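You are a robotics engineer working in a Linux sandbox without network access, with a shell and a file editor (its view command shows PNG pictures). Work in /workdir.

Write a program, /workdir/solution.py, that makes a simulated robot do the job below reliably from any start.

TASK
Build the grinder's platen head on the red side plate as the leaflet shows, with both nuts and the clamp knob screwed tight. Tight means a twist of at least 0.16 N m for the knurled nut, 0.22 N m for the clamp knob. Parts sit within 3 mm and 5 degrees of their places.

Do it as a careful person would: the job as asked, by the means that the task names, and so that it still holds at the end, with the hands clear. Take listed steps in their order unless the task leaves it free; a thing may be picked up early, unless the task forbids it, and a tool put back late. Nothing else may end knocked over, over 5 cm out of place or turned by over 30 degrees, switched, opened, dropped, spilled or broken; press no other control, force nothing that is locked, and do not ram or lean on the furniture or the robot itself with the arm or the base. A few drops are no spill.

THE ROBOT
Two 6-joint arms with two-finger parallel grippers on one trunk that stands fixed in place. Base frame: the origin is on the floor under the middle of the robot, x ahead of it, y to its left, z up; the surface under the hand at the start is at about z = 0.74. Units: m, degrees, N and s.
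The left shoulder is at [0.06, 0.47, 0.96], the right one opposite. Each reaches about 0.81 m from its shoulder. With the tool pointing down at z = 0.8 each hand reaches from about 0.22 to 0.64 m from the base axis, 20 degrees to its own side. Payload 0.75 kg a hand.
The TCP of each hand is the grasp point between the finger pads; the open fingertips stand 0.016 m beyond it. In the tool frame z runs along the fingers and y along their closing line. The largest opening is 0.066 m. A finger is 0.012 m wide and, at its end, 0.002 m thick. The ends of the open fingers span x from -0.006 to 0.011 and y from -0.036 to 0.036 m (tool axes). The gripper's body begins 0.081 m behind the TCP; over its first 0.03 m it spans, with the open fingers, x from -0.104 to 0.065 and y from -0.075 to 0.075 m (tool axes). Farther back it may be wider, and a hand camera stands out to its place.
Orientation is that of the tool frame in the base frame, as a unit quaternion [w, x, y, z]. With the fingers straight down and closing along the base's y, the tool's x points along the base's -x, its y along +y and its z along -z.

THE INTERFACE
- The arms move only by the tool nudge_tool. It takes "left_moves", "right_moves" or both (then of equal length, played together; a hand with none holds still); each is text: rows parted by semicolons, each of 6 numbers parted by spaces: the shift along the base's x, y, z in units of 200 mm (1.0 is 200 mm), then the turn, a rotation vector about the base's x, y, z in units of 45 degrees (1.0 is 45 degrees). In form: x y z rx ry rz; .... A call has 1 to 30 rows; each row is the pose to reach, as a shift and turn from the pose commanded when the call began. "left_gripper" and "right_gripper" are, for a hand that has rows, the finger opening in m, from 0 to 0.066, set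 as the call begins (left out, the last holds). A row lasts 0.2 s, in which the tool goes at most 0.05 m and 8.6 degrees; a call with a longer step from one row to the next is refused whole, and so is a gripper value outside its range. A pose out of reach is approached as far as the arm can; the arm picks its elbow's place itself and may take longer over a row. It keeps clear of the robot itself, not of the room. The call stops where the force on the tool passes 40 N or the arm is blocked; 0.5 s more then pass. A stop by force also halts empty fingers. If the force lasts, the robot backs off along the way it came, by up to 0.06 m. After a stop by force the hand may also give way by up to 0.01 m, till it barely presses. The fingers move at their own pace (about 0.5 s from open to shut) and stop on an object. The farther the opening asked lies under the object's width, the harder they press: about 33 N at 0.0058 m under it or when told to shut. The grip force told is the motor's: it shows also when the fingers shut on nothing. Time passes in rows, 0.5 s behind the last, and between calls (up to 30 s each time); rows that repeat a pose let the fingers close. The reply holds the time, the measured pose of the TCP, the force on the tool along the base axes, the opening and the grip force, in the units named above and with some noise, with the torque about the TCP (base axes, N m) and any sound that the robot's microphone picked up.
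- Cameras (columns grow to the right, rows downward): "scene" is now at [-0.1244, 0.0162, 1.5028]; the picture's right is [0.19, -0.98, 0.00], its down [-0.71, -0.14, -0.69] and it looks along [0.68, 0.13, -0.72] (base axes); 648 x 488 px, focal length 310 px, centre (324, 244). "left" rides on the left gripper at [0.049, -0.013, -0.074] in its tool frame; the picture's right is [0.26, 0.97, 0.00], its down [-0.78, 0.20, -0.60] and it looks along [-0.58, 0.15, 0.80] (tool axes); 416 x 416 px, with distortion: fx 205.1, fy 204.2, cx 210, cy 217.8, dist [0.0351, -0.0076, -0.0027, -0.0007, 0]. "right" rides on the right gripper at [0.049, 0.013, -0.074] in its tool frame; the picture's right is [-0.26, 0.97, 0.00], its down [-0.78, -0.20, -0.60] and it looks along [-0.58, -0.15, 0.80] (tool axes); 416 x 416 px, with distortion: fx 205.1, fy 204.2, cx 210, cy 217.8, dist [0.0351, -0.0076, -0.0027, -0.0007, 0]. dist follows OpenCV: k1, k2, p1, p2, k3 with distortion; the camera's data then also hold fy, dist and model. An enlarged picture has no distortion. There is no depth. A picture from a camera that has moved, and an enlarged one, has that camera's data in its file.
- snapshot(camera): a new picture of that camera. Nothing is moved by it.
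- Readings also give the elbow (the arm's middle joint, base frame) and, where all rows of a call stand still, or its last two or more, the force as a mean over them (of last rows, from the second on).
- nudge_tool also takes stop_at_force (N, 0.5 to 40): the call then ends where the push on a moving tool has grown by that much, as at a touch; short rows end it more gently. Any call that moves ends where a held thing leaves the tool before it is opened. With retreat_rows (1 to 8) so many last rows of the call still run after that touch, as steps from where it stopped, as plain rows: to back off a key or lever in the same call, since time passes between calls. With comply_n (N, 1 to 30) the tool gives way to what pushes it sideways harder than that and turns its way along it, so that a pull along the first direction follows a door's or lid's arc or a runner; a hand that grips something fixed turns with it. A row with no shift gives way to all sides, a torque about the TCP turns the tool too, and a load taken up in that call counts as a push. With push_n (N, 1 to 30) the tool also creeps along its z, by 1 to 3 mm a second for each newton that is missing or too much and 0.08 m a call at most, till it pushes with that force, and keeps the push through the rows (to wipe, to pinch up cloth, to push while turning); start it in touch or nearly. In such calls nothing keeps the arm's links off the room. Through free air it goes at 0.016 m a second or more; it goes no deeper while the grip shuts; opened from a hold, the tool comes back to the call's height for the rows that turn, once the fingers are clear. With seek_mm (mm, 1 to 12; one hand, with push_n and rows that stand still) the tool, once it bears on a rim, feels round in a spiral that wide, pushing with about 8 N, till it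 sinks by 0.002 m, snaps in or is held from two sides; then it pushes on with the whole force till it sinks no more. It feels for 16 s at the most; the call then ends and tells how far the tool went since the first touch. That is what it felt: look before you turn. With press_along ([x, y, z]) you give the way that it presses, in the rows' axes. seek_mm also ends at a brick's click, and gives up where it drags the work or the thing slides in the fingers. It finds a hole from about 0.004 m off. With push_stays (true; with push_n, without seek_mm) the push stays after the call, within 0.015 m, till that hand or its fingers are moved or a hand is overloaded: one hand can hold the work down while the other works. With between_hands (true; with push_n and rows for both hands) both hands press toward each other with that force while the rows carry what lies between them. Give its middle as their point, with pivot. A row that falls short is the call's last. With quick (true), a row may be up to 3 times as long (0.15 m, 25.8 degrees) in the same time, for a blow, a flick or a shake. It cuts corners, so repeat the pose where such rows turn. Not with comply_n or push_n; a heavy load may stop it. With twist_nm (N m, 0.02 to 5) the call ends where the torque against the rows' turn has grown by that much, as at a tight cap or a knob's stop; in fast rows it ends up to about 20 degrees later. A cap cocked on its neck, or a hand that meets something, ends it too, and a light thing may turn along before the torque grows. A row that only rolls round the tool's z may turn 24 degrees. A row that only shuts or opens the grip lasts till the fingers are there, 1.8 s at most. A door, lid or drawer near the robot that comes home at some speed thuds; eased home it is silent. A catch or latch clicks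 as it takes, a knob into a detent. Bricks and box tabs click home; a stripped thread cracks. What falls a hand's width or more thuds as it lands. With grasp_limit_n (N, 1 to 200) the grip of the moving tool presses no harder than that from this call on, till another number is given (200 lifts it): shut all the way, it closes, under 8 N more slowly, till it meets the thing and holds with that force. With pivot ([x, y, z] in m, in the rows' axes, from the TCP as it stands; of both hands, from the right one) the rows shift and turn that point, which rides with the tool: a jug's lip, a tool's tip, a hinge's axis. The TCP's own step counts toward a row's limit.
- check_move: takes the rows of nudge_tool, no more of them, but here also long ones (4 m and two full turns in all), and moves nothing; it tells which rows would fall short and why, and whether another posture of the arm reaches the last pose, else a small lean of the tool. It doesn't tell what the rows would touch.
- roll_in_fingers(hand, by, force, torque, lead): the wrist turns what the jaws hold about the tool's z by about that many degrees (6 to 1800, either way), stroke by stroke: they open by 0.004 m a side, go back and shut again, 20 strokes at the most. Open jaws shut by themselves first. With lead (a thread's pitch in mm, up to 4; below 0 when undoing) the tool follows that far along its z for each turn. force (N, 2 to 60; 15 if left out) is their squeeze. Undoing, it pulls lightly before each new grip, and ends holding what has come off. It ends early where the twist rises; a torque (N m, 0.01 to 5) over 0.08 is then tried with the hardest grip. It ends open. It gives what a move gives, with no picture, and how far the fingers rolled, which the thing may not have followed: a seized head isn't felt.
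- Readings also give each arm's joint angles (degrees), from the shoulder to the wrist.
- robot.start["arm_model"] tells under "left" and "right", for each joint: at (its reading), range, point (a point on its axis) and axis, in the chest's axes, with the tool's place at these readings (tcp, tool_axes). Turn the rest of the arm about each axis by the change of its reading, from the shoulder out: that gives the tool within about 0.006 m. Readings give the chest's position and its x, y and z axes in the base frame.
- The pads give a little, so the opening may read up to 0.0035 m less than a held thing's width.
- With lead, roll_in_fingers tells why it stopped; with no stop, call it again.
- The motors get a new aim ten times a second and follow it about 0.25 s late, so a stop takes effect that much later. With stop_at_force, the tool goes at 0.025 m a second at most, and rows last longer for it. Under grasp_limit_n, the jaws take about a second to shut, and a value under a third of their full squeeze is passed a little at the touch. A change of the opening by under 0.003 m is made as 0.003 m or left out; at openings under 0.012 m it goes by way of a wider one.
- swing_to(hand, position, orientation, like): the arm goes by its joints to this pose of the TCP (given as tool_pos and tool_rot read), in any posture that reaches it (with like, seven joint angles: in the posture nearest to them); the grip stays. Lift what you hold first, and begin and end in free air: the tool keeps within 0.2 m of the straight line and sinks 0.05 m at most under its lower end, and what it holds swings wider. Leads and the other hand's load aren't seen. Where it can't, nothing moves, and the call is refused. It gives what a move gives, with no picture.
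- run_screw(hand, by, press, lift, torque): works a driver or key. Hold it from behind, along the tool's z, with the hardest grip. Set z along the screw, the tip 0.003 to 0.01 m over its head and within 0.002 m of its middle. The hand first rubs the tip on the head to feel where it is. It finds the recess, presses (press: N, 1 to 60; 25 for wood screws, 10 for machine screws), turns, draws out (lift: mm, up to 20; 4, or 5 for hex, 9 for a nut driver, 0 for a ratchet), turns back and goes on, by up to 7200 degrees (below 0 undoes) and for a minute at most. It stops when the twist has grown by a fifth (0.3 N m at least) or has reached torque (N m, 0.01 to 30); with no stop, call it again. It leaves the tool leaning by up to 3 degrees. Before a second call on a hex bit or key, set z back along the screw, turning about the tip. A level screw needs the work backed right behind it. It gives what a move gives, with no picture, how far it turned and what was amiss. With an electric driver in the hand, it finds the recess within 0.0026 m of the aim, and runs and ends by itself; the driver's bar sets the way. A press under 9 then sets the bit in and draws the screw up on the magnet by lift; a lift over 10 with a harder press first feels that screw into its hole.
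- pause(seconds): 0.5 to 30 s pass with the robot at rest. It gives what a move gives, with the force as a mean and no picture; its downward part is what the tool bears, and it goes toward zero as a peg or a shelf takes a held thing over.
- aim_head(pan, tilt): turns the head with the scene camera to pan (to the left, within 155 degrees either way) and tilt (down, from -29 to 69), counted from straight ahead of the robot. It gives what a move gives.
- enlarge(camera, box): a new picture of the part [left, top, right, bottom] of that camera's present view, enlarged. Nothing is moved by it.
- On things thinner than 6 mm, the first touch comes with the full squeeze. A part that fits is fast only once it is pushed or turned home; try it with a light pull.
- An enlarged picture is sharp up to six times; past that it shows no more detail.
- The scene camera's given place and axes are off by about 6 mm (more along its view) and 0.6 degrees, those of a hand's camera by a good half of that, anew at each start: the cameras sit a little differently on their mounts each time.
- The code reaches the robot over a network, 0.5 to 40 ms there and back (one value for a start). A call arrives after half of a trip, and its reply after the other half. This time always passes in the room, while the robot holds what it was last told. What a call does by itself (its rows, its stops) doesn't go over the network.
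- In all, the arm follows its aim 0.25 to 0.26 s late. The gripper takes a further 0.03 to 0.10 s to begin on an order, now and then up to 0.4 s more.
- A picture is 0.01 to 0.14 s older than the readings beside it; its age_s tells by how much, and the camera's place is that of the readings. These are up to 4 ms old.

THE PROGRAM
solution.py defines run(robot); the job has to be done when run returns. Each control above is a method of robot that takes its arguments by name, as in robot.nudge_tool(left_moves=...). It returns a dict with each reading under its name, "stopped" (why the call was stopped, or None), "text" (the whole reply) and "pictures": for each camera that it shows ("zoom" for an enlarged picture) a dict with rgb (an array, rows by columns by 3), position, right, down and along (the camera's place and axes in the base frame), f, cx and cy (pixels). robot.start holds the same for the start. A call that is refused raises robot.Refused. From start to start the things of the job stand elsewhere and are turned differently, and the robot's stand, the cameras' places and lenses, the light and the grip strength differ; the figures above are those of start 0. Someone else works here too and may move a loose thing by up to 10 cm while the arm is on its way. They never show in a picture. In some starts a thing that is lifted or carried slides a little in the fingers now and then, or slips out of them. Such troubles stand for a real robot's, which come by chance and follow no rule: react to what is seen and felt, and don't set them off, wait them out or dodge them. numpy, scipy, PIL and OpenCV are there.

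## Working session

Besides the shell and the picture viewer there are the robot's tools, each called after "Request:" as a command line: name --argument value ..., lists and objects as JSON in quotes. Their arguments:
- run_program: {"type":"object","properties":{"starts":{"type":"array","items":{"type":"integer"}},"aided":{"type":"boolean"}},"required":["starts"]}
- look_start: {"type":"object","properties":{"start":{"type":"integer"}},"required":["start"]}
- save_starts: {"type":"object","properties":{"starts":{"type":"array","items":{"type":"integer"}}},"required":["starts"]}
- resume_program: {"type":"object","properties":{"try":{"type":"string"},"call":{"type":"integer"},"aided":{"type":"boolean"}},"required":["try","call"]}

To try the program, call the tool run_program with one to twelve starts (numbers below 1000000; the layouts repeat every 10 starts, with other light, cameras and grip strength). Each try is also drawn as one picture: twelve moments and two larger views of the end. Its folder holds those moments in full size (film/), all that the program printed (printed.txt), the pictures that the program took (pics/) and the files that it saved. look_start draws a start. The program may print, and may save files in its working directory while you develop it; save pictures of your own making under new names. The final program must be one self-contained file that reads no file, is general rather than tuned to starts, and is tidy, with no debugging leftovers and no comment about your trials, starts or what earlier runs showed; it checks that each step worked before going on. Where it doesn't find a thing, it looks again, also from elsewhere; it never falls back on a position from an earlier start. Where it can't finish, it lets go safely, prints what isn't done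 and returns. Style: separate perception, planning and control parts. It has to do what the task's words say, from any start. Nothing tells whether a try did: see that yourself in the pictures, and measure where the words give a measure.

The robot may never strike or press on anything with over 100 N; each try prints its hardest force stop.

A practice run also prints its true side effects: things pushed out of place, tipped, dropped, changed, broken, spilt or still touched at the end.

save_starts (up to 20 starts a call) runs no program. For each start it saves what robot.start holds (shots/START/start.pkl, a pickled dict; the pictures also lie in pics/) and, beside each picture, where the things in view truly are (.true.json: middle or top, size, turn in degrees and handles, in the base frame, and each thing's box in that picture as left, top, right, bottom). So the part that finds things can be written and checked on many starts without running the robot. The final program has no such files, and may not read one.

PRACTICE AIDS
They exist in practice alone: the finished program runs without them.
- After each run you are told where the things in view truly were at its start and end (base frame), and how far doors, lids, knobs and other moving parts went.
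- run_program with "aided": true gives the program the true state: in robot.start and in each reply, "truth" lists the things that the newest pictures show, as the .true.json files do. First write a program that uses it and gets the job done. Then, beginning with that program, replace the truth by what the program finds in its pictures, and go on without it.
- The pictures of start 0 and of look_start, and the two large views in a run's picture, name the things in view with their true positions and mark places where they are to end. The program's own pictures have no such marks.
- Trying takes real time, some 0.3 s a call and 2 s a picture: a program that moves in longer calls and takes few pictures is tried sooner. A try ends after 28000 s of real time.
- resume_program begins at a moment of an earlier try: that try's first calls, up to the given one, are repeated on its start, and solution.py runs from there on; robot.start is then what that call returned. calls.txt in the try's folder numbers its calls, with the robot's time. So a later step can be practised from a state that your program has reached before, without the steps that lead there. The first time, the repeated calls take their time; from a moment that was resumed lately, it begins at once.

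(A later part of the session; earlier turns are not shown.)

View /tmp/m.png

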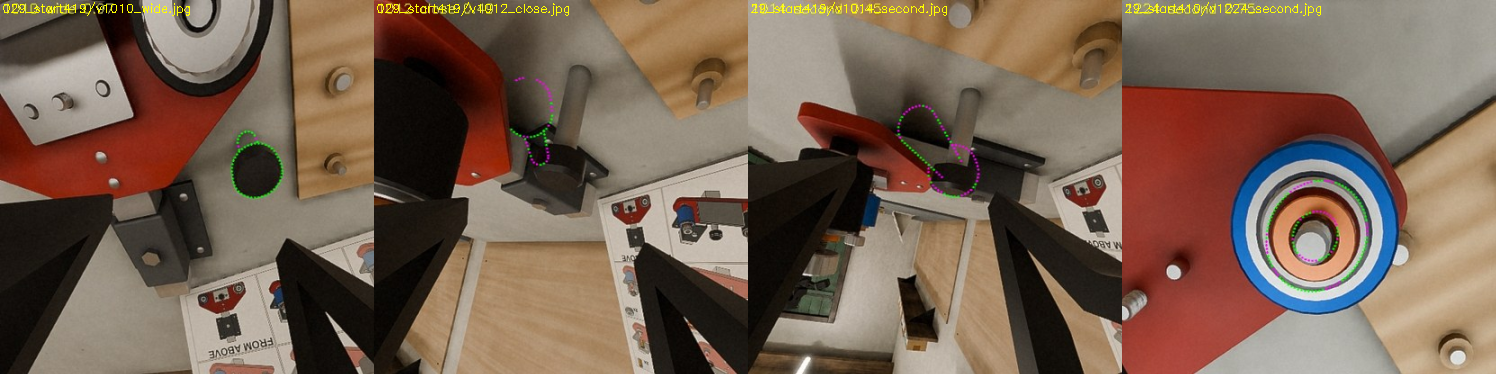

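```bash
cd /workdir && ls && wc -l src/*.py
```

```text
an1.py
an10.py
an11.py
an12.py
an13.py
an14.py
an15.py
an16.py
an2.py
an3.py
an4.py
an5.py
an6.py
an7.py
an8.py
an9.py
ba1.py
ba2.py
build.py
col0.py
col1.py
col2.py
det0.py
det1.py
det2.py
dr0.py
dr1.py
dr2.py
ds.py
dv.py
ed.py
fing0.py
geo0.py
kin0.py
kn0.py
kn1.py
ld.py
lib0.py
lint.py
mont.py
nut0.py
pics
pl1.py
pl2.py
pl3.py
pl4.py
pl5.py
plat0.py
poses0.pkl
rs.py
runs
shots
sol.py
solution.py
src
src_021
src_023
src_024
src_028
start0
t1.py
t2.py
t3.py
t4.py
t5.py
vis0.py
x1.py
x2.py
x3.py
x4.py
x5.py
x6.py
x7.py
x8.py
x9.py
   137 src/10_geometry.py
   266 src/20_shapes.py
   124 src/30_arm_model.py
   479 src/40_perception.py
   281 src/50_planning.py
   163 src/60_control.py
   241 src/70_cell.py
   419 src/80_job.py
    98 src/90_dbg.py
  2208 total
```

```bash
cd /workdir && cat src/00*.py src/10_geometry.py src/20_shapes.py 2>/dev/null
```

```text
"""Builds the platen head of a belt grinder with two arms.

The parts are, in order: geometry, the shapes of the things, the arm model, perception,
planning, control and the job. Lengths are in metres, and poses are 4x4 matrices in the base
frame. A hand's pose is that of the point midway between its fingertips.
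"""
from collections import namedtuple
from contextlib import suppress
from dataclasses import dataclass, field, replace
from itertools import islice
from operator import attrgetter, itemgetter
import pickle, time  #DBG

import cv2
import numpy as np
from scipy.spatial import ConvexHull
from scipy.spatial.transform import Rotation

MM = 0.001
DEG = np.pi / 180
UP = np.array([0.0, 0.0, 1.0])
first = itemgetter(0)
by_score = attrgetter("score")


class Trouble(Exception):
    """A step did not work."""


class Stopped(Trouble):
    """A move was cut short by a force, or by a part that left the fingers."""


class Missing(Trouble):
    """A part is nowhere to be seen."""


# ======================================================================================
# Geometry
# ======================================================================================

def frame(position=(0, 0, 0), rotation=None):
    pose = np.eye(4)
    pose[:3, 3] = position
    if rotation is not None:
        pose[:3, :3] = rotation
    return pose


def inverse(pose):
    return frame(-pose[:3, :3].T @ pose[:3, 3], pose[:3, :3].T)


def apply(pose, points):
    return points @ pose[:3, :3].T + pose[:3, 3]


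def twist(x):
    """The pose with the shift x[:3] and the rotation vector x[3:]."""
    return frame(x[:3], Rotation.from_rotvec(x[3:]).as_matrix())


def turn(axis, angle):
    """The pose that is turned about the axis with this index."""
    i, j = (axis + 1) % 3, (axis + 2) % 3
    pose = np.eye(4)
    pose[i, i] = pose[j, j] = np.cos(angle)
    pose[j, i] = np.sin(angle)
    pose[i, j] = -pose[j, i]
    return pose


def raised(pose, height):
    return frame(UP * height) @ pose


def difference(a, b):
    """The shift and the turn, in base axes, that lead from pose b to pose a."""
    return np.r_[a[:3, 3] - b[:3, 3], Rotation.from_matrix(a[:3, :3] @ b[:3, :3].T).as_rotvec()]


def displaced(pose, x):
    """The pose shifted by x[:3] and turned about its own origin by x[3:], in base axes."""
    return frame(pose[:3, 3] + x[:3], Rotation.from_rotvec(x[3:]).as_matrix() @ pose[:3, :3])


def between(a, b, step, angle):
    """Evenly spaced poses after a, up to and including b."""
    x = difference(b, a)
    count = int(np.ceil(max(np.linalg.norm(x[:3]) / step, np.linalg.norm(x[3:]) / angle, 1)))
    return [displaced(a, x * k / count) for k in range(1, count + 1)]


def heading(pose):
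    return np.arctan2(pose[1, 0], pose[0, 0])


def lean(pose):
    return np.arccos(np.clip(pose[2, 2], -1, 1))


def unspun(pose, like):
    """A round part's pose, turned about the part's own axis to be as near as may be to another."""
    rest = pose[:3, :3].T @ like[:3, :3]
    return pose @ turn(2, np.arctan2(rest[1, 0] - rest[0, 1], rest[0, 0] + rest[1, 1]))


def apart(a, b):
    """The level distance of two points."""
    return np.linalg.norm(np.asarray(a)[..., :2] - np.asarray(b)[..., :2], axis=-1)


def grid(*axes):
    return np.stack(np.meshgrid(*axes, indexing="ij"), -1).reshape(-1, len(axes))


def span(half, step):
    count = int(round(half / step))
    return np.arange(-count, count + 1) * step


def lathe(profile, centre=(0, 0), sides=48):
    """Points on the circles (radius, height) about an upright axis; given in mm."""
    angles = np.arange(sides) * 2 * np.pi / sides
    circle = np.c_[np.cos(angles), np.sin(angles)]
    return MM * np.vstack([np.c_[circle * r + centre, np.full(sides, z)] for r, z in profile])


def drum(radius, chamfer, height, foot=0):
    top = foot + height
    return lathe([(radius - chamfer, foot), (radius, foot + chamfer),
                  (radius, top - chamfer), (radius - chamfer, top)])


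def block(xs, ys, zs):
    """The points of a lattice; given in mm."""
    return MM * grid(xs, ys, zs)
# ======================================================================================
# Shapes of the things
# ======================================================================================

TABLE = 0.74
BOARD_TOP = TABLE + 9 * MM
PEG_SEAT = TABLE + 17 * MM
PEG_TOP = TABLE + 27 * MM
PLATE_TOP = TABLE + 56 * MM
AXLE_TOP = 85.2 * MM
STUD_TOP = 20.5 * MM
AXLES = {"left": MM * np.array([0, 90, 0]), "right": MM * np.array([0, -90, 0])}
STUD = MM * np.array([14, 0, 0])
PLATEN_FOOT = 8 * MM
PLATEN_FACE = -36.35 * MM

# How the colour changes from outside an outline to its inside.
REDDER = np.array([1.0, -1.0, 0.0])
BLUER = np.array([-1.0, 0.0, 1.0])
DARKER = np.full(3, -0.5)
EITHER = np.zeros(3)


def solid(points):
    """The face planes of the convex body round these points."""
    return np.unique(ConvexHull(points).equations.round(6), axis=0)


def post(radius, foot, top, centre=(0, 0)):
    return solid(lathe([(radius, foot), (radius, top)], centre, 24))


class Shape:
    """Convex features (points, colour change) that show as outlines, and convex solids.

    Knurls and lobes make the true outline stray from the features by up to rough.
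    """

    def __init__(self, features=(), solids=(), rough=0.0):
        self.features, self.solids, self.rough = list(features), list(solids), rough

    def __add__(self, other):
        return Shape(self.features + other.features, self.solids + other.solids)

    def at(self, pose):
        back = inverse(pose)
        return Shape([(apply(pose, points), cue) for points, cue in self.features],
                     [planes @ back for planes in self.solids], self.rough)


def plate_shape():
    corners = np.array([[-26.64, -117.8], [25.81, -117.8], [85.03, -39.77],
                        [85.03, 39.77], [25.81, 117.8], [-26.64, 117.8]])
    sides = corners - np.roll(corners, 1, 0)
    normals = sides[:, ::-1] * [1, -1] / np.linalg.norm(sides, axis=1, keepdims=True)
    rim, edge = [], []
    for corner, a, b in zip(corners, normals, np.roll(normals, -1, 0)):
        centre = corner - 15.7 * (a + b) / (1 + a @ b)
        angles = np.arctan2(a[1], a[0]) + np.arccos(a @ b) * np.linspace(0, 1, 8)
        arc = np.c_[np.cos(angles), np.sin(angles)]
        rim += [np.c_[centre + radius * arc, [z] * 8]
                for radius, z in ((14.86, 0), (15.7, -0.84), (15.7, -9.71), (14.86, -10.55))]
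        edge += [np.c_[centre + 15.2 * arc[[0, 2, 5, 7]], [z] * 4] for z in (0, -10.55)]
    shape = Shape([(MM * np.vstack(rim), REDDER)], [solid(MM * np.vstack(edge))])
    for side in (1, -1):
        axle, pin = (0, 90 * side), (14, 25 * side)
        shape += Shape([(lathe([(5.9, 0), (5.9, 71.5)], axle), EITHER),
                        (lathe([(5, 72.5), (5, 83.1), (2.9, 85.2)], axle), EITHER),
                        (lathe([(3.7, 0), (3.7, 9.85), (2.5, 11.05)], pin), -REDDER)],
                       [post(5.9, 0.6, 71.3, axle), post(5, 69, 84, axle)])
    shape += Shape([(lathe([(4.05, 0), (4.05, 18.4), (1.9, 20.5)], (14, 0)), -REDDER)]
                   + [(lathe([(4.3, 0), (3, 1)], (x, 0)), -REDDER) for x in (52.3, 72.35)],
                   [post(4, 0.6, 19, (14, 0)), solid(block((95, 185), (-30, 30), (-56, 8)))])
    return shape


def platen_shape():
    face = np.vstack([block((-38.6, -34.1), (-58, 58), (0, 63.3)),
                      block((-39.3, -33.4), (-57.3, 57.3), (0, 63.3)),
                      block((-38.6, -34.1), (-57.3, 57.3), (0, 64))])
    foot = block((-33.4, 17.7), (-37, 37), (0, 8))
    holes = [(lathe([(4.2, 8)], (0, y)), DARKER) for y in (-25, 0, 25)]
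    return Shape([(face, EITHER), (foot, EITHER)] + holes, [solid(face), solid(foot)], 0.1 * MM)


def hand_shape(opening):
    """The fingers, in the frame of their tips."""
    solids = []
    for side in (1, -1):
        inner = opening / 2 / MM
        finger = np.vstack([block((-5, 5), (inner, inner + 1.6), (0,)),
                            block((-27.3, 18), (inner + 6.2, inner + 30), (-65,))])
        root = block((-30, 30), (inner + 4, inner + 30), (-100, -55))
        solids += [solid(finger * [1, side, 1]), solid(root * [1, side, 1])]
    return Shape([], solids)


def fingertip_shape(opening):
    """The outlines of the fingers' ends; a collar hides where the model is cut off."""
    shape = Shape()
    for side in (1, -1):
        inner = opening / 2 / MM
        finger = np.vstack([block((-4.95,), (inner, inner + 1.6), (-0.26,)),
                            block((4.95,), (inner, inner + 1.6), (0,)),
                            block((-15.2, 10.95), (inner + 2.86, inner + 14.87), (-30,))])
        collar = block((-17, 13), (inner + 1, inner + 17), (-32, -26))
        shape += Shape([(finger * [1, side, 1], DARKER)], [solid(collar * [1, side, 1])])
    return shape


def hand_points(opening):
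    """Points on the underside of the whole gripper, in the frame of the fingertips."""
    inner = opening / 2 / MM
    finger = np.vstack([block(np.linspace(-5 - 0.343 * up, 5 + 0.2 * up, 3 + up // 20),
                              inner + np.linspace(0.095 * up, 1.6 + 0.44 * up, 2 + up // 30), (-up,))
                        for up in range(0, 71, 7)])
    return np.vstack([finger, finger * [1, -1, 1],
                      block(span(30, 10), span(75, 10), (-97,)),
                      block(np.arange(36, 67, 10), span(30, 10), (-84,)),
                      block(np.arange(-112, -30, 10), span(30, 10), (-106,))])


@dataclass(eq=False)
class Kind:
    """A kind of part. Its frame has its origin in the middle of its underside."""
    name: str
    radius: float
    height: float
    shape: Shape
    skin: np.ndarray            # points all over its surface
    colour: str
    coloured: np.ndarray        # points that show the colour when seen from above
    plain: np.ndarray           # points that do not
    middle: np.ndarray          # the middle of its coloured bulk
    ends: tuple = (np.eye(4),)  # the frames in which it is the same
    mass: float = 0.0           # in kg, where it is enough to weigh an arm down

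    @property
    def any_side(self):
        """Its colour from wherever it is seen: steel is a darker grey only from the front."""
        return "steel" if self.colour == "grey" else self.colour


def ring(name, radius, height, body, circles, colour, coloured, plain, rough=0.1):
    """A round part that is the same either way up, with the circles (radius, depth, cue) at both ends."""
    faces = [(lathe([(size, z)]), cue) for size, depth, cue in circles for z in (depth, height - depth)]
    sunk = max((depth for _, depth, _ in circles), default=0)
    skin = lathe([(radius, z) for z in np.linspace(0, height, 2 + height // 15)], sides=16)
    return Kind(name, radius * MM, height * MM,
                Shape([body] + faces, [post(radius, sunk, height - sunk)], rough * MM),
                skin, colour, lathe(coloured, sides=8), lathe(plain, sides=8), UP * height * MM / 2,
                (np.eye(4), frame(UP * height * MM) @ turn(0, np.pi)))


def wheel(name, cue, colour):
    return ring(name, 25.4, 48, (drum(25.18, 1.15, 48), cue), [(20.48, 0, -cue)],
                colour, [(22.8, 48)], [(18.3, 48)])


PLATE = plate_shape()
SPACER = ring("spacer", 10, 12, (drum(9.93, 0.39, 12), DARKER), [],
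              "black", [(8, 12)], [(19, 6)])
BEARING = ring("bearing", 16, 10, (drum(15.86, 0.56, 10), EITHER), [(13.45, 0, REDDER), (9.38, 0, -REDDER)],
               "red", [(11.3, 10)], [(7, 10), (15.3, 10)])
SLEEVE = ring("sleeve", 9, 36, (drum(9, 0.5, 36), EITHER), [(7.25, 0, EITHER), (6.2, 1, DARKER)],
              "brass", [(5, 8), (5, 18), (7.6, 36)], [(16, 36)])
BLACK_WHEEL = wheel("black wheel", DARKER, "black")
BLUE_WHEEL = wheel("blue wheel", BLUER, "blue")
WASHER = ring("washer", 12, 5, (drum(11.95, 0.44, 5), EITHER), [],
              "orange", [(9.3, 5)], [(18, 3)])
NUT = ring("nut", 15, 14, (drum(14.4, 1, 14), EITHER), [(13.84, 0, EITHER), (6.19, 0, EITHER)],
           "steel", [(10, 14)], [(24, 7)], 0.15)
KNOB = Kind("clamp knob", 17 * MM, 77 * MM,
            Shape([(lathe([(16.35, 61), (16.35, 74), (13.85, 77)]), DARKER),
                   (lathe([(8, 0), (8, 62)]), EITHER)],
                  [post(16.4, 60.5, 75), post(8, 0, 62)], 0.4 * MM),
            lathe([(8, 0), (8, 20), (8, 40), (17, 61), (17, 77)], sides=16),
            "black", lathe([(5, 77), (12, 75)], sides=8), lathe([(27, 70)], sides=8), UP * 69 * MM)
PLATEN = Kind("platen", 70 * MM, 64 * MM, platen_shape(),
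              np.vstack([block((-39.3, -33.4), span(58, 5.8), (0, 32, 64)),
                         block(np.linspace(-33.4, 17.7, 7), span(37, 7.4), (0,))]),
              "grey", block((-37,), (-52, -26, 0, 26, 52), (10, 32, 56)),
              np.vstack([block((-37,), (-68, 68), (10, 32, 56)),
                         block((-44,), (-40, 0, 40), (-8,))]),
              np.array([PLATEN_FACE, 0, 32 * MM]), mass=0.55)
STOCK = {SPACER: 2, BEARING: 4, SLEEVE: 2, BLACK_WHEEL: 1, BLUE_WHEEL: 1,
         WASHER: 2, NUT: 2, PLATEN: 1, KNOB: 1}
BOARDS = ((SPACER, BEARING, WASHER, KNOB), (SLEEVE, NUT))       # the parts that stand on pegs
FURNITURE = [solid(block((0, 1000), (-1000, 1000), (700, TABLE / MM))),     # the table
             solid(block((-300, 205), (-1000, 1000), (700, 850)))]          # the robot's deck


@dataclass(eq=False)
class Thing:
    kind: Kind
    pose: np.ndarray
    state: str = "loose"        # or "fitted", or "lost": then the pose is only a guess

    @property
    def place(self):
        return self.pose[:3, 3]

    @property
    def middle(self):
        return apply(self.pose, self.kind.middle)

    @property
    def skin(self):
        return apply(self.pose, self.kind.skin)

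    @property
    def solids(self):
        return self.kind.shape.at(self.pose).solids

    @property
    def leaning(self):
        return lean(self.pose) > 4 * DEG


@dataclass
class Bench:
    """What is known of the plate, the peg boards and the parts."""
    plate: np.ndarray
    things: list = field(default_factory=list)
    boards: list = field(default_factory=list)      # the solids of the boards and their pegs
    free_spots: np.ndarray = None       # rows of x, y and the radius of bare table round them
    misses: list = field(default_factory=list)      # the hand's poses at grasps that failed

    def having(self, state, kind=None):
        return [thing for thing in self.things if thing.state == state and kind in (None, thing.kind)]

    def add_boards(self):
        """Notes the boards and their pegs, from the parts that stand on them."""
        for kinds in BOARDS:
            pegs = np.float32([thing.place[:2] / MM for thing in self.having("loose") if thing.kind in kinds])
            if len(pegs):
                middle, size, angle = cv2.minAreaRect(pegs)
                corners = cv2.boxPoints((middle, tuple(side + 62 for side in size), angle))
                self.boards.append(solid(np.array([(*corner * MM, z) for corner in corners
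                                                   for z in (TABLE, BOARD_TOP)])))
                self.boards += [post(6, BOARD_TOP / MM, PEG_TOP / MM, peg) for peg in pegs]

    def fixture(self):
        """The plate with the parts that are on it, in the plate's frame."""
        return sum((thing.kind.shape.at(inverse(self.plate) @ thing.pose)
                    for thing in self.having("fitted")), PLATE)

    def over_plate(self, place):
        return (PLATE.solids[0] @ inverse(self.plate) @ np.r_[place[:2], PLATE_TOP - 5 * MM, 1]).max() < 5 * MM

    def over_axle(self, place):
        return min(apart(place, apply(self.plate, axle)) for axle in AXLES.values()) < 25 * MM

    def knows(self, kind, pose):
        """Whether a part that is seen in this pose is one that is not lost."""
        return any(np.linalg.norm(apply(pose, kind.middle) - thing.middle) < 1.3 * kind.radius
                   for thing in self.things if thing.kind is kind and thing.state != "lost")

    def screens(self, without=None):
        """The solids that may hide a part from a camera."""
        return PLATE.at(self.plate).solids + [planes for thing in self.things for planes in thing.solids
                                              if thing is not without and thing.state != "lost"]

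    def obstacles(self, without=None):
        return (PLATE.at(self.plate).solids + self.boards + FURNITURE
                + [planes for thing in self.things for planes in thing.solids if thing is not without])
```

```bash
cd /workdir && cat src/40_perception.py
```

```text
# ======================================================================================
# Perception
# ======================================================================================

TABLE_GREY = 170

Samples = namedtuple("Samples", "points normals cues")
Fit = namedtuple("Fit", "pose quality count information")
Sighting = namedtuple("Sighting", "kind pose score view")


class View:
    """An undistorted picture, its camera's pose and the solids that may hide things in it."""

    def __init__(self, picture, gains=1.0):
        self.rgb = picture["rgb"]  #DBG
        self.image = cv2.GaussianBlur((picture["rgb"] * gains).astype(np.float32), (0, 0), 0.8)
        left, _, right = np.linalg.svd(
            np.column_stack([picture["right"], picture["down"], picture["along"]]))
        self.eye = frame(picture["position"], left @ right)
        self.focal = picture["f"]
        self.centre = np.array([picture["cx"], picture["cy"]]) - 0.5
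        self.size = np.array(self.image.shape[1::-1])
        self.screens = []
        self.cache = {}

    def project(self, points):
        """The pixels of points that are given in the camera's frame."""
        return points[..., :2] / np.maximum(points[..., 2:], MM) * self.focal + self.centre

    def pixels(self, points):
        return self.project(apply(inverse(self.eye), points))

    def shows(self, pixels, margin=3):
        return ((pixels > margin) & (pixels < self.size - 1 - margin)).all(-1)

    def on_level(self, pixels, height):
        """Where the rays through these pixels meet a level plane."""
        flat = (np.asarray(pixels, float) - self.centre) / self.focal
        rays = np.concatenate([flat, np.ones_like(flat[..., :1])], -1) @ self.eye[:3, :3].T
        return self.eye[:3, 3] + rays * (height - self.eye[2, 3]) / np.minimum(rays[..., 2:], -0.05)

    def colour(self, name, give=0.0):
        if (name, give) not in self.cache:
            self.cache[name, give] = colour_map(self.image, name, give)
        return self.cache[name, give]

    def blurred(self, blur):
        if blur not in self.cache:
            self.cache[blur] = cv2.GaussianBlur(self.image, (0, 0), blur)
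        return self.cache[blur]


def sample(image, pixels):
    """The image's values at a 2-D array of pixels."""
    pixels = pixels.astype(np.float32)
    return np.concatenate([cv2.remap(image, pixels[k:k + 30000], None, cv2.INTER_LINEAR,
                                     borderMode=cv2.BORDER_REPLICATE)
                           for k in range(0, len(pixels), 30000)])


def ramp(value, low, high):
    return np.clip((value - low) / (high - low), 0, 1)


def white_balance(view):
    """The gains of the three colours that make the table a fixed grey."""
    pixels = view.pixels(grid(np.arange(0.25, 0.8, 0.01), span(0.6, 0.01), (TABLE,)))
    colours = sample(view.image, pixels[view.shows(pixels)][None])[0]
    colours = colours[np.argsort(colours[:, 2])]
    return TABLE_GREY / colours[int(0.6 * len(colours)):int(0.85 * len(colours))].mean(0)


def colour_map(image, name, give):
    """How surely each pixel has the named colour, from 0 to 1; give allows for what metal mirrors."""
    red, green, blue = np.moveaxis(image, -1, 0)
    light, top = image.mean(-1) / TABLE_GREY, image.max(-1) + 10
    warmth = (red - blue) / top
    hue = (green - blue) / np.maximum(red - blue, 1)        # from 0 for red to 1 for yellow
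    maps = {
        "red": lambda: ramp(warmth, 0.35, 0.6) * ramp(hue, 0.35, 0.26),
        "orange": lambda: ramp(warmth + give, 0.45, 0.6) * ramp(np.abs(hue - 0.4), 0.15, 0.08),
        "brass": lambda: ramp(warmth, 0.45, 0.62) * ramp(hue + give, 0.48, 0.56),
        "blue": lambda: ramp(warmth, -0.2, -0.5),
        "black": lambda: ramp(light, 0.42, 0.28) * ramp(np.abs(warmth), 0.5, 0.35),
        "steel": lambda: ramp(np.abs(warmth) - give, 0.28, 0.17) * ramp(light + give / 2, 0.3, 0.45),
        "grey": lambda: ramp(np.abs(warmth), 0.25, 0.15) * ramp(light, 0.86, 0.72),
    }
    return maps[name]().astype(np.float32)


def hidden(eye, points, solids, margin):
    """Which points lie behind or inside one of the solids, each grown by the margin."""
    result = np.zeros(len(points), bool)
    for planes in solids:
        outside = planes[:, :3] @ eye + planes[:, 3] - margin
        nearing = -(points - eye) @ planes[:, :3].T
        crossing = outside / np.where(np.abs(nearing) < 1e-12, 1e-12, nearing)
        enter = np.where(nearing > -1e-12, crossing, 0).max(1)
        leave = np.where(nearing > -1e-12, 1, crossing).min(1)
        result |= np.maximum(enter, 0) < np.minimum(leave, 1)
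    return result


def outline(view, points, spacing):
    """Evenly spaced points, with their normals, on the outline of points in the camera's frame."""
    points = points[points[:, 2] > 10 * MM]
    if len(points) < 3:
        return np.zeros((0, 3)), np.zeros((0, 2))
    hull = cv2.convexHull(view.project(points).astype(np.float32), returnPoints=False)[:, 0]
    heads, tails = points[hull], points[np.roll(hull, -1)]
    sides = view.project(tails) - view.project(heads)
    lengths = np.linalg.norm(sides, axis=1)
    ends = np.r_[0, np.cumsum(lengths)]
    along = np.arange(spacing / 2, min(ends[-1], 2e4), spacing)
    k = np.searchsorted(ends, along) - 1
    share = ((along - ends[k]) / lengths[k])[:, None]
    share = share * heads[k, 2:] / (share * heads[k, 2:] + (1 - share) * tails[k, 2:])
    return heads[k] * (1 - share) + tails[k] * share, sides[k, ::-1] * [1, -1] / lengths[k, None]


def visible_edges(view, shape, pose, spacing=4):
    """The outline points of a shape, in its own frame, that the view should show."""
    seen = inverse(view.eye) @ pose
    parts = [outline(view, apply(seen, points), spacing) for points, _ in shape.features]
    cues = np.vstack([np.tile(cue, (len(part[0]), 1))
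                      for part, (_, cue) in zip(parts, shape.features)])
    points, normals = (np.vstack(column) for column in zip(*parts))
    keep = view.shows(view.project(points))
    points, normals, cues = apply(inverse(seen), points[keep]), normals[keep], cues[keep]
    keep = ~hidden(inverse(seen)[:3, 3], points, shape.solids, -0.4 * MM)
    keep &= ~hidden(view.eye[:3, 3], apply(pose, points), view.screens, 1 * MM)
    return Samples(points[keep], normals[keep], cues[keep])


def contrast(change, cues):
    """How well a colour change, taken outward over an edge, agrees with the expected one."""
    return np.where(cues.any(-1), -(change * cues).sum(-1), 0.8 * np.linalg.norm(change, axis=-1))


def edge_support(view, pixels, edges, blur):
    """For each row of pixels, how well the picture has the edges there, from 0 to 1."""
    image, step = view.blurred(blur), edges.normals * blur
    change = sample(image, pixels + step) - sample(image, pixels - step)
    strength = np.maximum(contrast(change, edges.cues), 0)
    return (strength / (strength + 16)).mean(-1)


def edge_offsets(view, pixels, edges, reach):
    """How far out along its normal each edge is found within reach, and how surely."""
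    steps = np.arange(-reach - 1, reach + 1.01, 0.5)
    lines = pixels[:, None] + steps[:, None] * edges.normals[:, None]
    across = (edges.normals[:, ::-1] * [1, -1])[:, None]
    profile = sum(sample(view.image, lines + k * across) for k in (-1.2, 0, 1.2)) / 3
    strength = contrast(profile[:, 2:] - profile[:, :-2], edges.cues[:, None])
    before, middle, after = strength[:, :-2], strength[:, 1:-1], strength[:, 2:]
    peaks = middle * ((middle >= before) & (middle > after))
    steps = steps[2:-2]
    best = np.argmax(peaks * np.exp(-0.5 * (steps / (0.7 * reach)) ** 2), 1)
    at = np.arange(len(best)), best
    bend = np.minimum(before[at] - 2 * middle[at] + after[at], -1e-6)
    offsets = steps[best] + np.clip(0.25 * (before[at] - after[at]) / bend, -0.5, 0.5)
    return offsets, ramp(peaks[at], 2, 10)


def refine(views, shape, pose, spread, reaches, prior=None):
    """Fits a shape's pose to the edges in the views.

    The spread tells how far it may shift and turn, in base axes, from the prior pose.
    """
    prior = pose if prior is None else prior
    stiffness = 1 / np.maximum(spread, 1e-7) ** 2
    stray = shape.rough * views[0].focal / np.linalg.norm(pose[:3, 3] - views[0].eye[:3, 3])
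    for reach in np.add(reaches, stray):
        rows = []
        for view in views:
            edges = visible_edges(view, shape, pose)
            if len(edges.points) < 4:
                continue
            points = apply(pose, edges.points)
            pixels = view.pixels(points)
            pull = np.stack([((view.pixels(points + nudge) - pixels) * edges.normals).sum(1) / 1e-6
                             for nudge in np.eye(3) * 1e-6], 1)
            rows.append((np.c_[pull, np.cross(points - pose[:3, 3], pull)],
                         *edge_offsets(view, pixels, edges, reach)))
        if not rows:
            return Fit(pose, 0.0, 0, np.zeros((6, 6)))
        slopes, offsets, sureness = (np.concatenate(column) for column in zip(*rows))
        drift, step = difference(pose, prior), np.zeros(6)
        for _ in range(6):
            weights = sureness / (1 + ((offsets - slopes @ step) / (0.3 * reach)) ** 2) / 4
            information = slopes.T @ (slopes * weights[:, None])
            step = np.linalg.solve(information + np.diag(stiffness),
                                   slopes.T @ (weights * offsets) - stiffness * drift)
        pose = displaced(pose, step)
    agreeing = (np.abs(offsets - slopes @ step) < 1.2 + stray) & (sureness > 0.2)
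    return Fit(pose, agreeing.mean(), agreeing.sum(), information)


def sweep(view, shape, pose, moves, blur):
    """The best edge support after one of these small shifts and turns, and the pose that has it."""
    edges = visible_edges(view, shape, pose, 6)
    if len(edges.points) < 4:
        return 0.0, pose
    edges = Samples(*(column[::len(column) // 150 + 1] for column in edges))
    arms = edges.points @ pose[:3, :3].T
    turns = Rotation.from_rotvec(moves[:, 3:]).as_matrix()
    points = arms @ turns.transpose(0, 2, 1) + (pose[:3, 3] + moves[:, :3])[:, None]
    support = edge_support(view, view.pixels(points), edges, blur)
    return support.max(), displaced(pose, moves[support.argmax()])


def shifts(xs=(0,), ys=(0,), zs=(0,), yaws=(0,)):
    return grid(xs, ys, zs, (0,), (0,), yaws)


def freedom(level, vertical, tilt=0.0, yaw=0.0):
    return np.array([level, level, vertical, tilt, tilt, yaw])


def colour_match(view, kind, pose, places):
    """How well a part, turned as in pose, would explain the colours at each of these places."""
    colours = view.colour(kind.colour)
    inner, outer = (view.pixels(places[:, None] + points @ pose[:3, :3].T)
                    for points in (kind.coloured, kind.plain))
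    match = sample(colours, inner).mean(1) - sample(colours, outer).mean(1)
    return match * view.shows(inner).all(1)


def spot_plate(view):
    """The rough place of the red plate: the largest red patch."""
    count, _, stats, middles = cv2.connectedComponentsWithStats(
        (view.colour("red") > 0.6).astype(np.uint8))
    for k in 1 + np.argsort(-stats[1:count, cv2.CC_STAT_AREA])[:3]:
        place = view.on_level(middles[k], PLATE_TOP)
        distance = np.linalg.norm(place - view.eye[:3, 3])
        if 0.006 < stats[k, cv2.CC_STAT_AREA] * (distance / view.focal) ** 2 < 0.04:
            yield place


def fit_plate(view, place):
    """The plate's pose in a close view from the scene camera, given its rough place."""
    fits = []
    for yaw in span(40 * DEG, 20 * DEG):
        pose = frame(place) @ turn(2, yaw) @ frame((-20 * MM, 0, 0))
        moves = shifts(span(18 * MM, 3 * MM), span(12 * MM, 3 * MM), yaws=span(9 * DEG, 3 * DEG))
        _, pose = sweep(view, Shape(PLATE.features[:1]), pose, moves, 3)
        fits.append(refine([view], PLATE, pose, freedom(20 * MM, 8 * MM, 0.6 * DEG, 0.1),
                           (10, 8, 6, 4, 3, 2)))
    return max(fits, key=lambda fit: fit.quality)


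def colour_peaks(view, kind, level, count):
    """The poses on a level where the colours suit a part best."""
    corners = view.on_level(grid((0, view.size[0]), (0, view.size[1])), level)
    low = np.maximum(corners.min(0), (0.2, -0.65, 0))
    high = np.minimum(corners.max(0), (0.85, 0.65, 1))
    step = 4 * MM if kind is PLATEN else 1.5 * MM
    places = grid(np.arange(low[0], high[0], step), np.arange(low[1], high[1], step), (level,))
    places = places[view.shows(view.pixels(places), -40)]
    if not len(places):
        return
    turns = [turn(2, yaw) for yaw in (span(72 * DEG, 8 * DEG) if kind is PLATEN else (0,))]
    matches = np.array([colour_match(view, kind, pose, places) for pose in turns])
    for _ in range(count):
        k, best = np.unravel_index(matches.argmax(), matches.shape)
        if matches[k, best] < 0.15:
            return
        yield frame(places[best]) @ turns[k], matches[k, best]
        matches[:, apart(places, places[best]) < kind.radius + 6 * MM] = 0


def fit_fingertips(view, opening):
    """The fingertips' true pose in a view whose camera is given in the frame of the tips."""
    shape, near = fingertip_shape(opening), span(9 * MM, 1.5 * MM)
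    _, start = sweep(view, shape, np.eye(4), shifts(near, near, near), 3)
    return refine([view], shape, start, freedom(5 * MM, 5 * MM), (8, 5, 3, 2))


def fit_fixture(views, shape, pose, slack):
    """The apparent pose of the plate and what is on it, seen by a camera off by about slack."""
    view, start = views[0], pose
    blur = 1.0
    if slack > 3 * MM:
        near = span(slack, slack / 9)
        blur = max(1.5, 0.07 * slack * view.focal / np.linalg.norm(pose[:3, 3] - view.eye[:3, 3]))
        _, start = sweep(view, shape, pose, shifts(near, near, span(slack / 2, slack / 4),
                                                   span(3 * slack, 1.5 * slack)), blur)
    spread = freedom(slack, slack, 2 * slack, 2 * slack)
    reaches = (3 * blur + 3, 2 * blur + 3, blur + 3, 3, 2, 2)
    return refine(views, shape, start, spread, reaches, pose)


def tint(view, kind, pose):
    """Whether a part in this pose would have its colour, from 0 to 1."""
    pixels = view.pixels(np.array([apply(pose @ end, kind.coloured) for end in kind.ends]))
    strict, lenient = (ramp(sample(view.colour(kind.any_side, give), pixels).mean(1).max(), 0.1, 0.5)
                       for give in (0.0, 0.2))
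    return max(strict, 0.8 * lenient)


def fit_part(view, kind, pose, moves, spread):
    """The sighting of a part that is near the given pose, after about one of these moves."""
    size = np.linalg.norm(pose[:3, 3] - view.eye[:3, 3]) / view.focal
    blur = round(max(np.abs(moves[:, :2]).max() / size / 20, 1.2), 1)
    _, start = sweep(view, kind.shape, pose, moves, blur)
    fit = refine([view], kind.shape, start, spread, (2 * blur + 3, 2 * blur + 2, blur + 2, 2.5, 2))
    score = fit.quality * tint(view, kind, fit.pose) * ramp(fit.count, 5, 15)
    return Sighting(kind, fit.pose if kind is PLATEN else unspun(fit.pose, pose), score, view)


def nearby(kind, slack):
    """The moves of a part that is up to slack off sideways."""
    near = span(slack, max(slack / 12, 0.5 * MM))
    return shifts(near, near, yaws=span(12 * DEG, 3 * DEG) if kind is PLATEN else (0,))


def fit_close(view, kind, guesses, slack, spread):
    """The sighting of a part in a close view, where it is up to slack beside one of the guesses."""
    sightings = []
    for guess in guesses:
        sightings.append(fit_part(view, kind, guess, nearby(kind, slack), spread))
        if sightings[-1].score > 0.85:
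            break
    return max(sightings, key=by_score)


def fit_on_pin(view, kind, seat, reach):
    """The sighting of a part that may be anywhere on its pin, up to reach above its seat."""
    near = span(2 * MM, 1 * MM)
    return max((fit_part(view, kind, raised(seat, height), shifts(near, near, span(4 * MM, 1 * MM)),
                         freedom(2 * MM, 4 * MM, 3 * DEG, 1 * DEG))
                for height in np.arange(0, reach + 4 * MM, 7 * MM)), key=by_score)


def sight_parts(view, kind, count):
    """Sightings of parts that stand as they are laid out: on their pegs or on the table."""
    level = PEG_SEAT if any(kind in kinds for kinds in BOARDS) else TABLE
    for pose, match in colour_peaks(view, kind, level, count):
        sighting = fit_part(view, kind, pose, nearby(kind, 4 * MM), freedom(4 * MM, 1 * MM, 0, 6 * DEG))
        yield sighting._replace(score=match * sighting.score)


def overlap(a, b):
    """Whether two sightings claim the same pixels."""
    for one, other in ((a, b), (b, a)):
        probes = apply(one.pose, one.kind.coloured)
        solids = other.kind.shape.at(other.pose).solids
        if hidden(one.view.eye[:3, 3], probes, solids, 0).mean() > 0.6:
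            return True
    return False


def find_parts(views):
    """The most convincing sightings, no more of a kind than there are."""
    sightings = [sighting for kind, count in STOCK.items() for view in views
                 for sighting in sight_parts(view, kind, 2 * count + 3)]
    found = []
    for sighting in sorted(sightings, key=by_score, reverse=True):
        room = STOCK[sighting.kind] - sum(other.kind is sighting.kind for other in found)
        if room and sighting.score > 0.4 and not any(overlap(sighting, other) for other in found):
            found.append(sighting)
    return found


def busy_spots(view, kind, around, reach):
    """Level places within reach where a part's colour and unexplained edges come together."""
    step = min(kind.radius, 36 * MM) / 6
    axis = span(reach, step)
    places = around + grid(axis, axis, (0,))
    pixels = view.pixels(places)
    free = view.shows(pixels)
    free[free] = ~hidden(view.eye[:3, 3], places[free], view.screens, 3 * MM)
    blur = round(max(step * view.focal / np.linalg.norm(around - view.eye[:3, 3]) / 4, 0.5), 1)
    slopes = np.gradient(view.blurred(blur), axis=(0, 1))
    edges = ramp(blur * np.sqrt((slopes[0] ** 2 + slopes[1] ** 2).sum(-1)), 2, 12).astype(np.float32)
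    colour, detail = (cv2.GaussianBlur(sample(image, pixels.reshape(len(axis), -1, 2))
                                       * free.reshape(len(axis), -1), (0, 0), 3.5).ravel()
                      for image in (view.colour(kind.any_side), edges))
    interest = colour * detail
    while interest.max() > 0.004:
        best = interest.argmax()
        yield places[best]
        interest[apart(places, places[best]) < 7 * step] = 0


def postures(kind):
    """The turns in which a dropped part may come to rest."""
    if kind is PLATEN:
        return [turn(2, yaw) for yaw in np.arange(0, 360, 10) * DEG]
    return [turn(2, 2 * np.pi * k / count) @ turn(1, tilt * DEG)
            for tilt, count in ((0, 1), (22, 7), (45, 13), (68, 17), (85, 29)) for k in range(count)]


def plausibility(view, kind, pose):
    """From 0 to 1: is a part in this pose in view, and clear of the table and of other things?"""
    skin = apply(pose, kind.skin[::3])
    shown = view.shows(view.pixels(skin)) & ~hidden(view.eye[:3, 3], skin, view.screens, -1 * MM)
    depth = max(-(skin @ planes[:, :3].T + planes[:, 3]).max(1).min() for planes in view.screens + FURNITURE)
    return ramp(shown.mean(), 0.2, 0.7) * ramp(depth, 12 * MM, 5 * MM)


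def refit_stray(view, kind, pose, slack):
    """Sightings of a part near this pose. One that may as well stand upright is taken to do so."""
    guesses = [(pose, 8 * DEG, 0.88)] * (kind is not PLATEN)
    if lean(pose) < 25 * DEG:
        guesses.append((frame(apply(pose, kind.middle)) @ turn(2, heading(pose)) @ frame(-kind.middle), 0, 1))
    sightings = []
    for guess, tilt, prior in guesses:
        seen = fit_part(view, kind, guess, nearby(kind, slack), freedom(5 * MM, 5 * MM, tilt, 8 * DEG))
        sightings.append(seen._replace(score=prior * seen.score * plausibility(view, kind, seen.pose)))
    return max(sightings, key=by_score)


def fit_stray(view, kind, place, levels):
    """Sightings, in different postures, of a part that shows at about this place."""
    step, pixel, centring = min(kind.radius, 40 * MM) / 8, view.pixels(place), frame(-kind.middle)
    shape, lean_by = kind.shape.at(centring), (0,) if kind is PLATEN else span(8 * DEG, 8 * DEG)
    blur = round(max(0.7 * step * view.focal / np.linalg.norm(place - view.eye[:3, 3]), 1.2), 1)

    def best_of(poses, moves, count, unlike):
        swept = [sweep(view, shape, pose, moves, blur) for pose in poses]
        rated = [(support * tint(view, kind, pose @ centring) * plausibility(view, kind, pose @ centring), pose)
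                 for support, pose in swept]
        chosen, axis = [], 0 if kind is PLATEN else 2
        for _, pose in sorted(rated, key=first, reverse=True):
            if all(pose[:3, axis] @ other[:3, axis] < np.cos(unlike) for other in chosen):
                chosen.append(pose)
        return chosen[:count]

    poses = [frame(view.on_level(pixel, level - apply(posture @ centring, kind.skin)[:, 2].min())) @ posture
             for level in levels for posture in postures(kind)]
    poses = best_of(poses, shifts(span(8 * step, step), span(8 * step, step)), 14, 2 * DEG)
    near = span(step, step)
    poses = best_of(poses, grid(near, near, span(8 * MM, 4 * MM), lean_by, lean_by, span(8 * DEG, 4 * DEG)),
                    6, 12 * DEG)
    return [refit_stray(view, kind, pose @ centring, 3 * step) for pose in poses]


def sight_strays(view, kind, bench, around, reach, count):
    """Sightings of a part in any posture, on the table, a board, the plate or an axle; the best first."""
    sightings = []
    for levels, there, wider in (((TABLE, TABLE + 13 * MM), None, 0), ((PLATE_TOP,), bench.over_plate, 20 * MM),
                                 ((PLATE_TOP + 66 * MM, PLATE_TOP + 75 * MM), bench.over_axle, 20 * MM)):
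        spots = busy_spots(view, kind, np.r_[around[:2], np.mean(levels) + 10 * MM], reach + wider)
        for place in islice(filter(there, islice(spots, 30)) if there else spots, count):
            sightings += [seen for seen in fit_stray(view, kind, place, levels) if not bench.knows(kind, seen.pose)]
    return sorted(sightings, key=by_score, reverse=True)


def agreed(sightings, views):
    """The posture of a part that suits two views best, as it is fitted in the last of them."""
    pairs = [[refit_stray(view, sighting.kind, sighting.pose, 8 * MM) for view in views] for sighting in sightings]
    return max((second._replace(score=(one.score + second.score) / 2
                                * ramp(abs(one.pose[:3, 2] @ second.pose[:3, 2]), np.cos(35 * DEG), np.cos(12 * DEG)))
                for one, second in pairs), key=by_score)


def distinct(sightings, last):
    """The fair sightings at separate places; the best, and those near the last known place, first."""
    def middle(sighting):
        return apply(sighting.pose, sighting.kind.middle)

    chosen = []
    for sighting in sorted(sightings, key=lambda each: 0.6 * apart(middle(each), last) - each.score):
        if sighting.score > 0.45 and all(apart(middle(sighting), middle(other)) > 25 * MM for other in chosen):
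            chosen.append(sighting)
    return chosen


def bare_table(view, places):
    """For each place, the radius within which the table is bare."""
    radii = np.arange(0, 101, 5)
    discs = places[:, None] + lathe([(radius, 0) for radius in radii], sides=32)
    shades = np.log(sample(view.image, view.pixels(discs)) + 6)
    shades -= np.median(shades.reshape(-1, 3), axis=0)
    bare = (np.abs(shades.mean(-1)) < 0.3) & (np.ptp(shades, axis=-1) < 0.16)
    rings = bare.reshape(len(places), len(radii), 32).sum(-1) >= 31
    return np.cumprod(rings, axis=1).sum(1) * 5 * MM - 5 * MM
```

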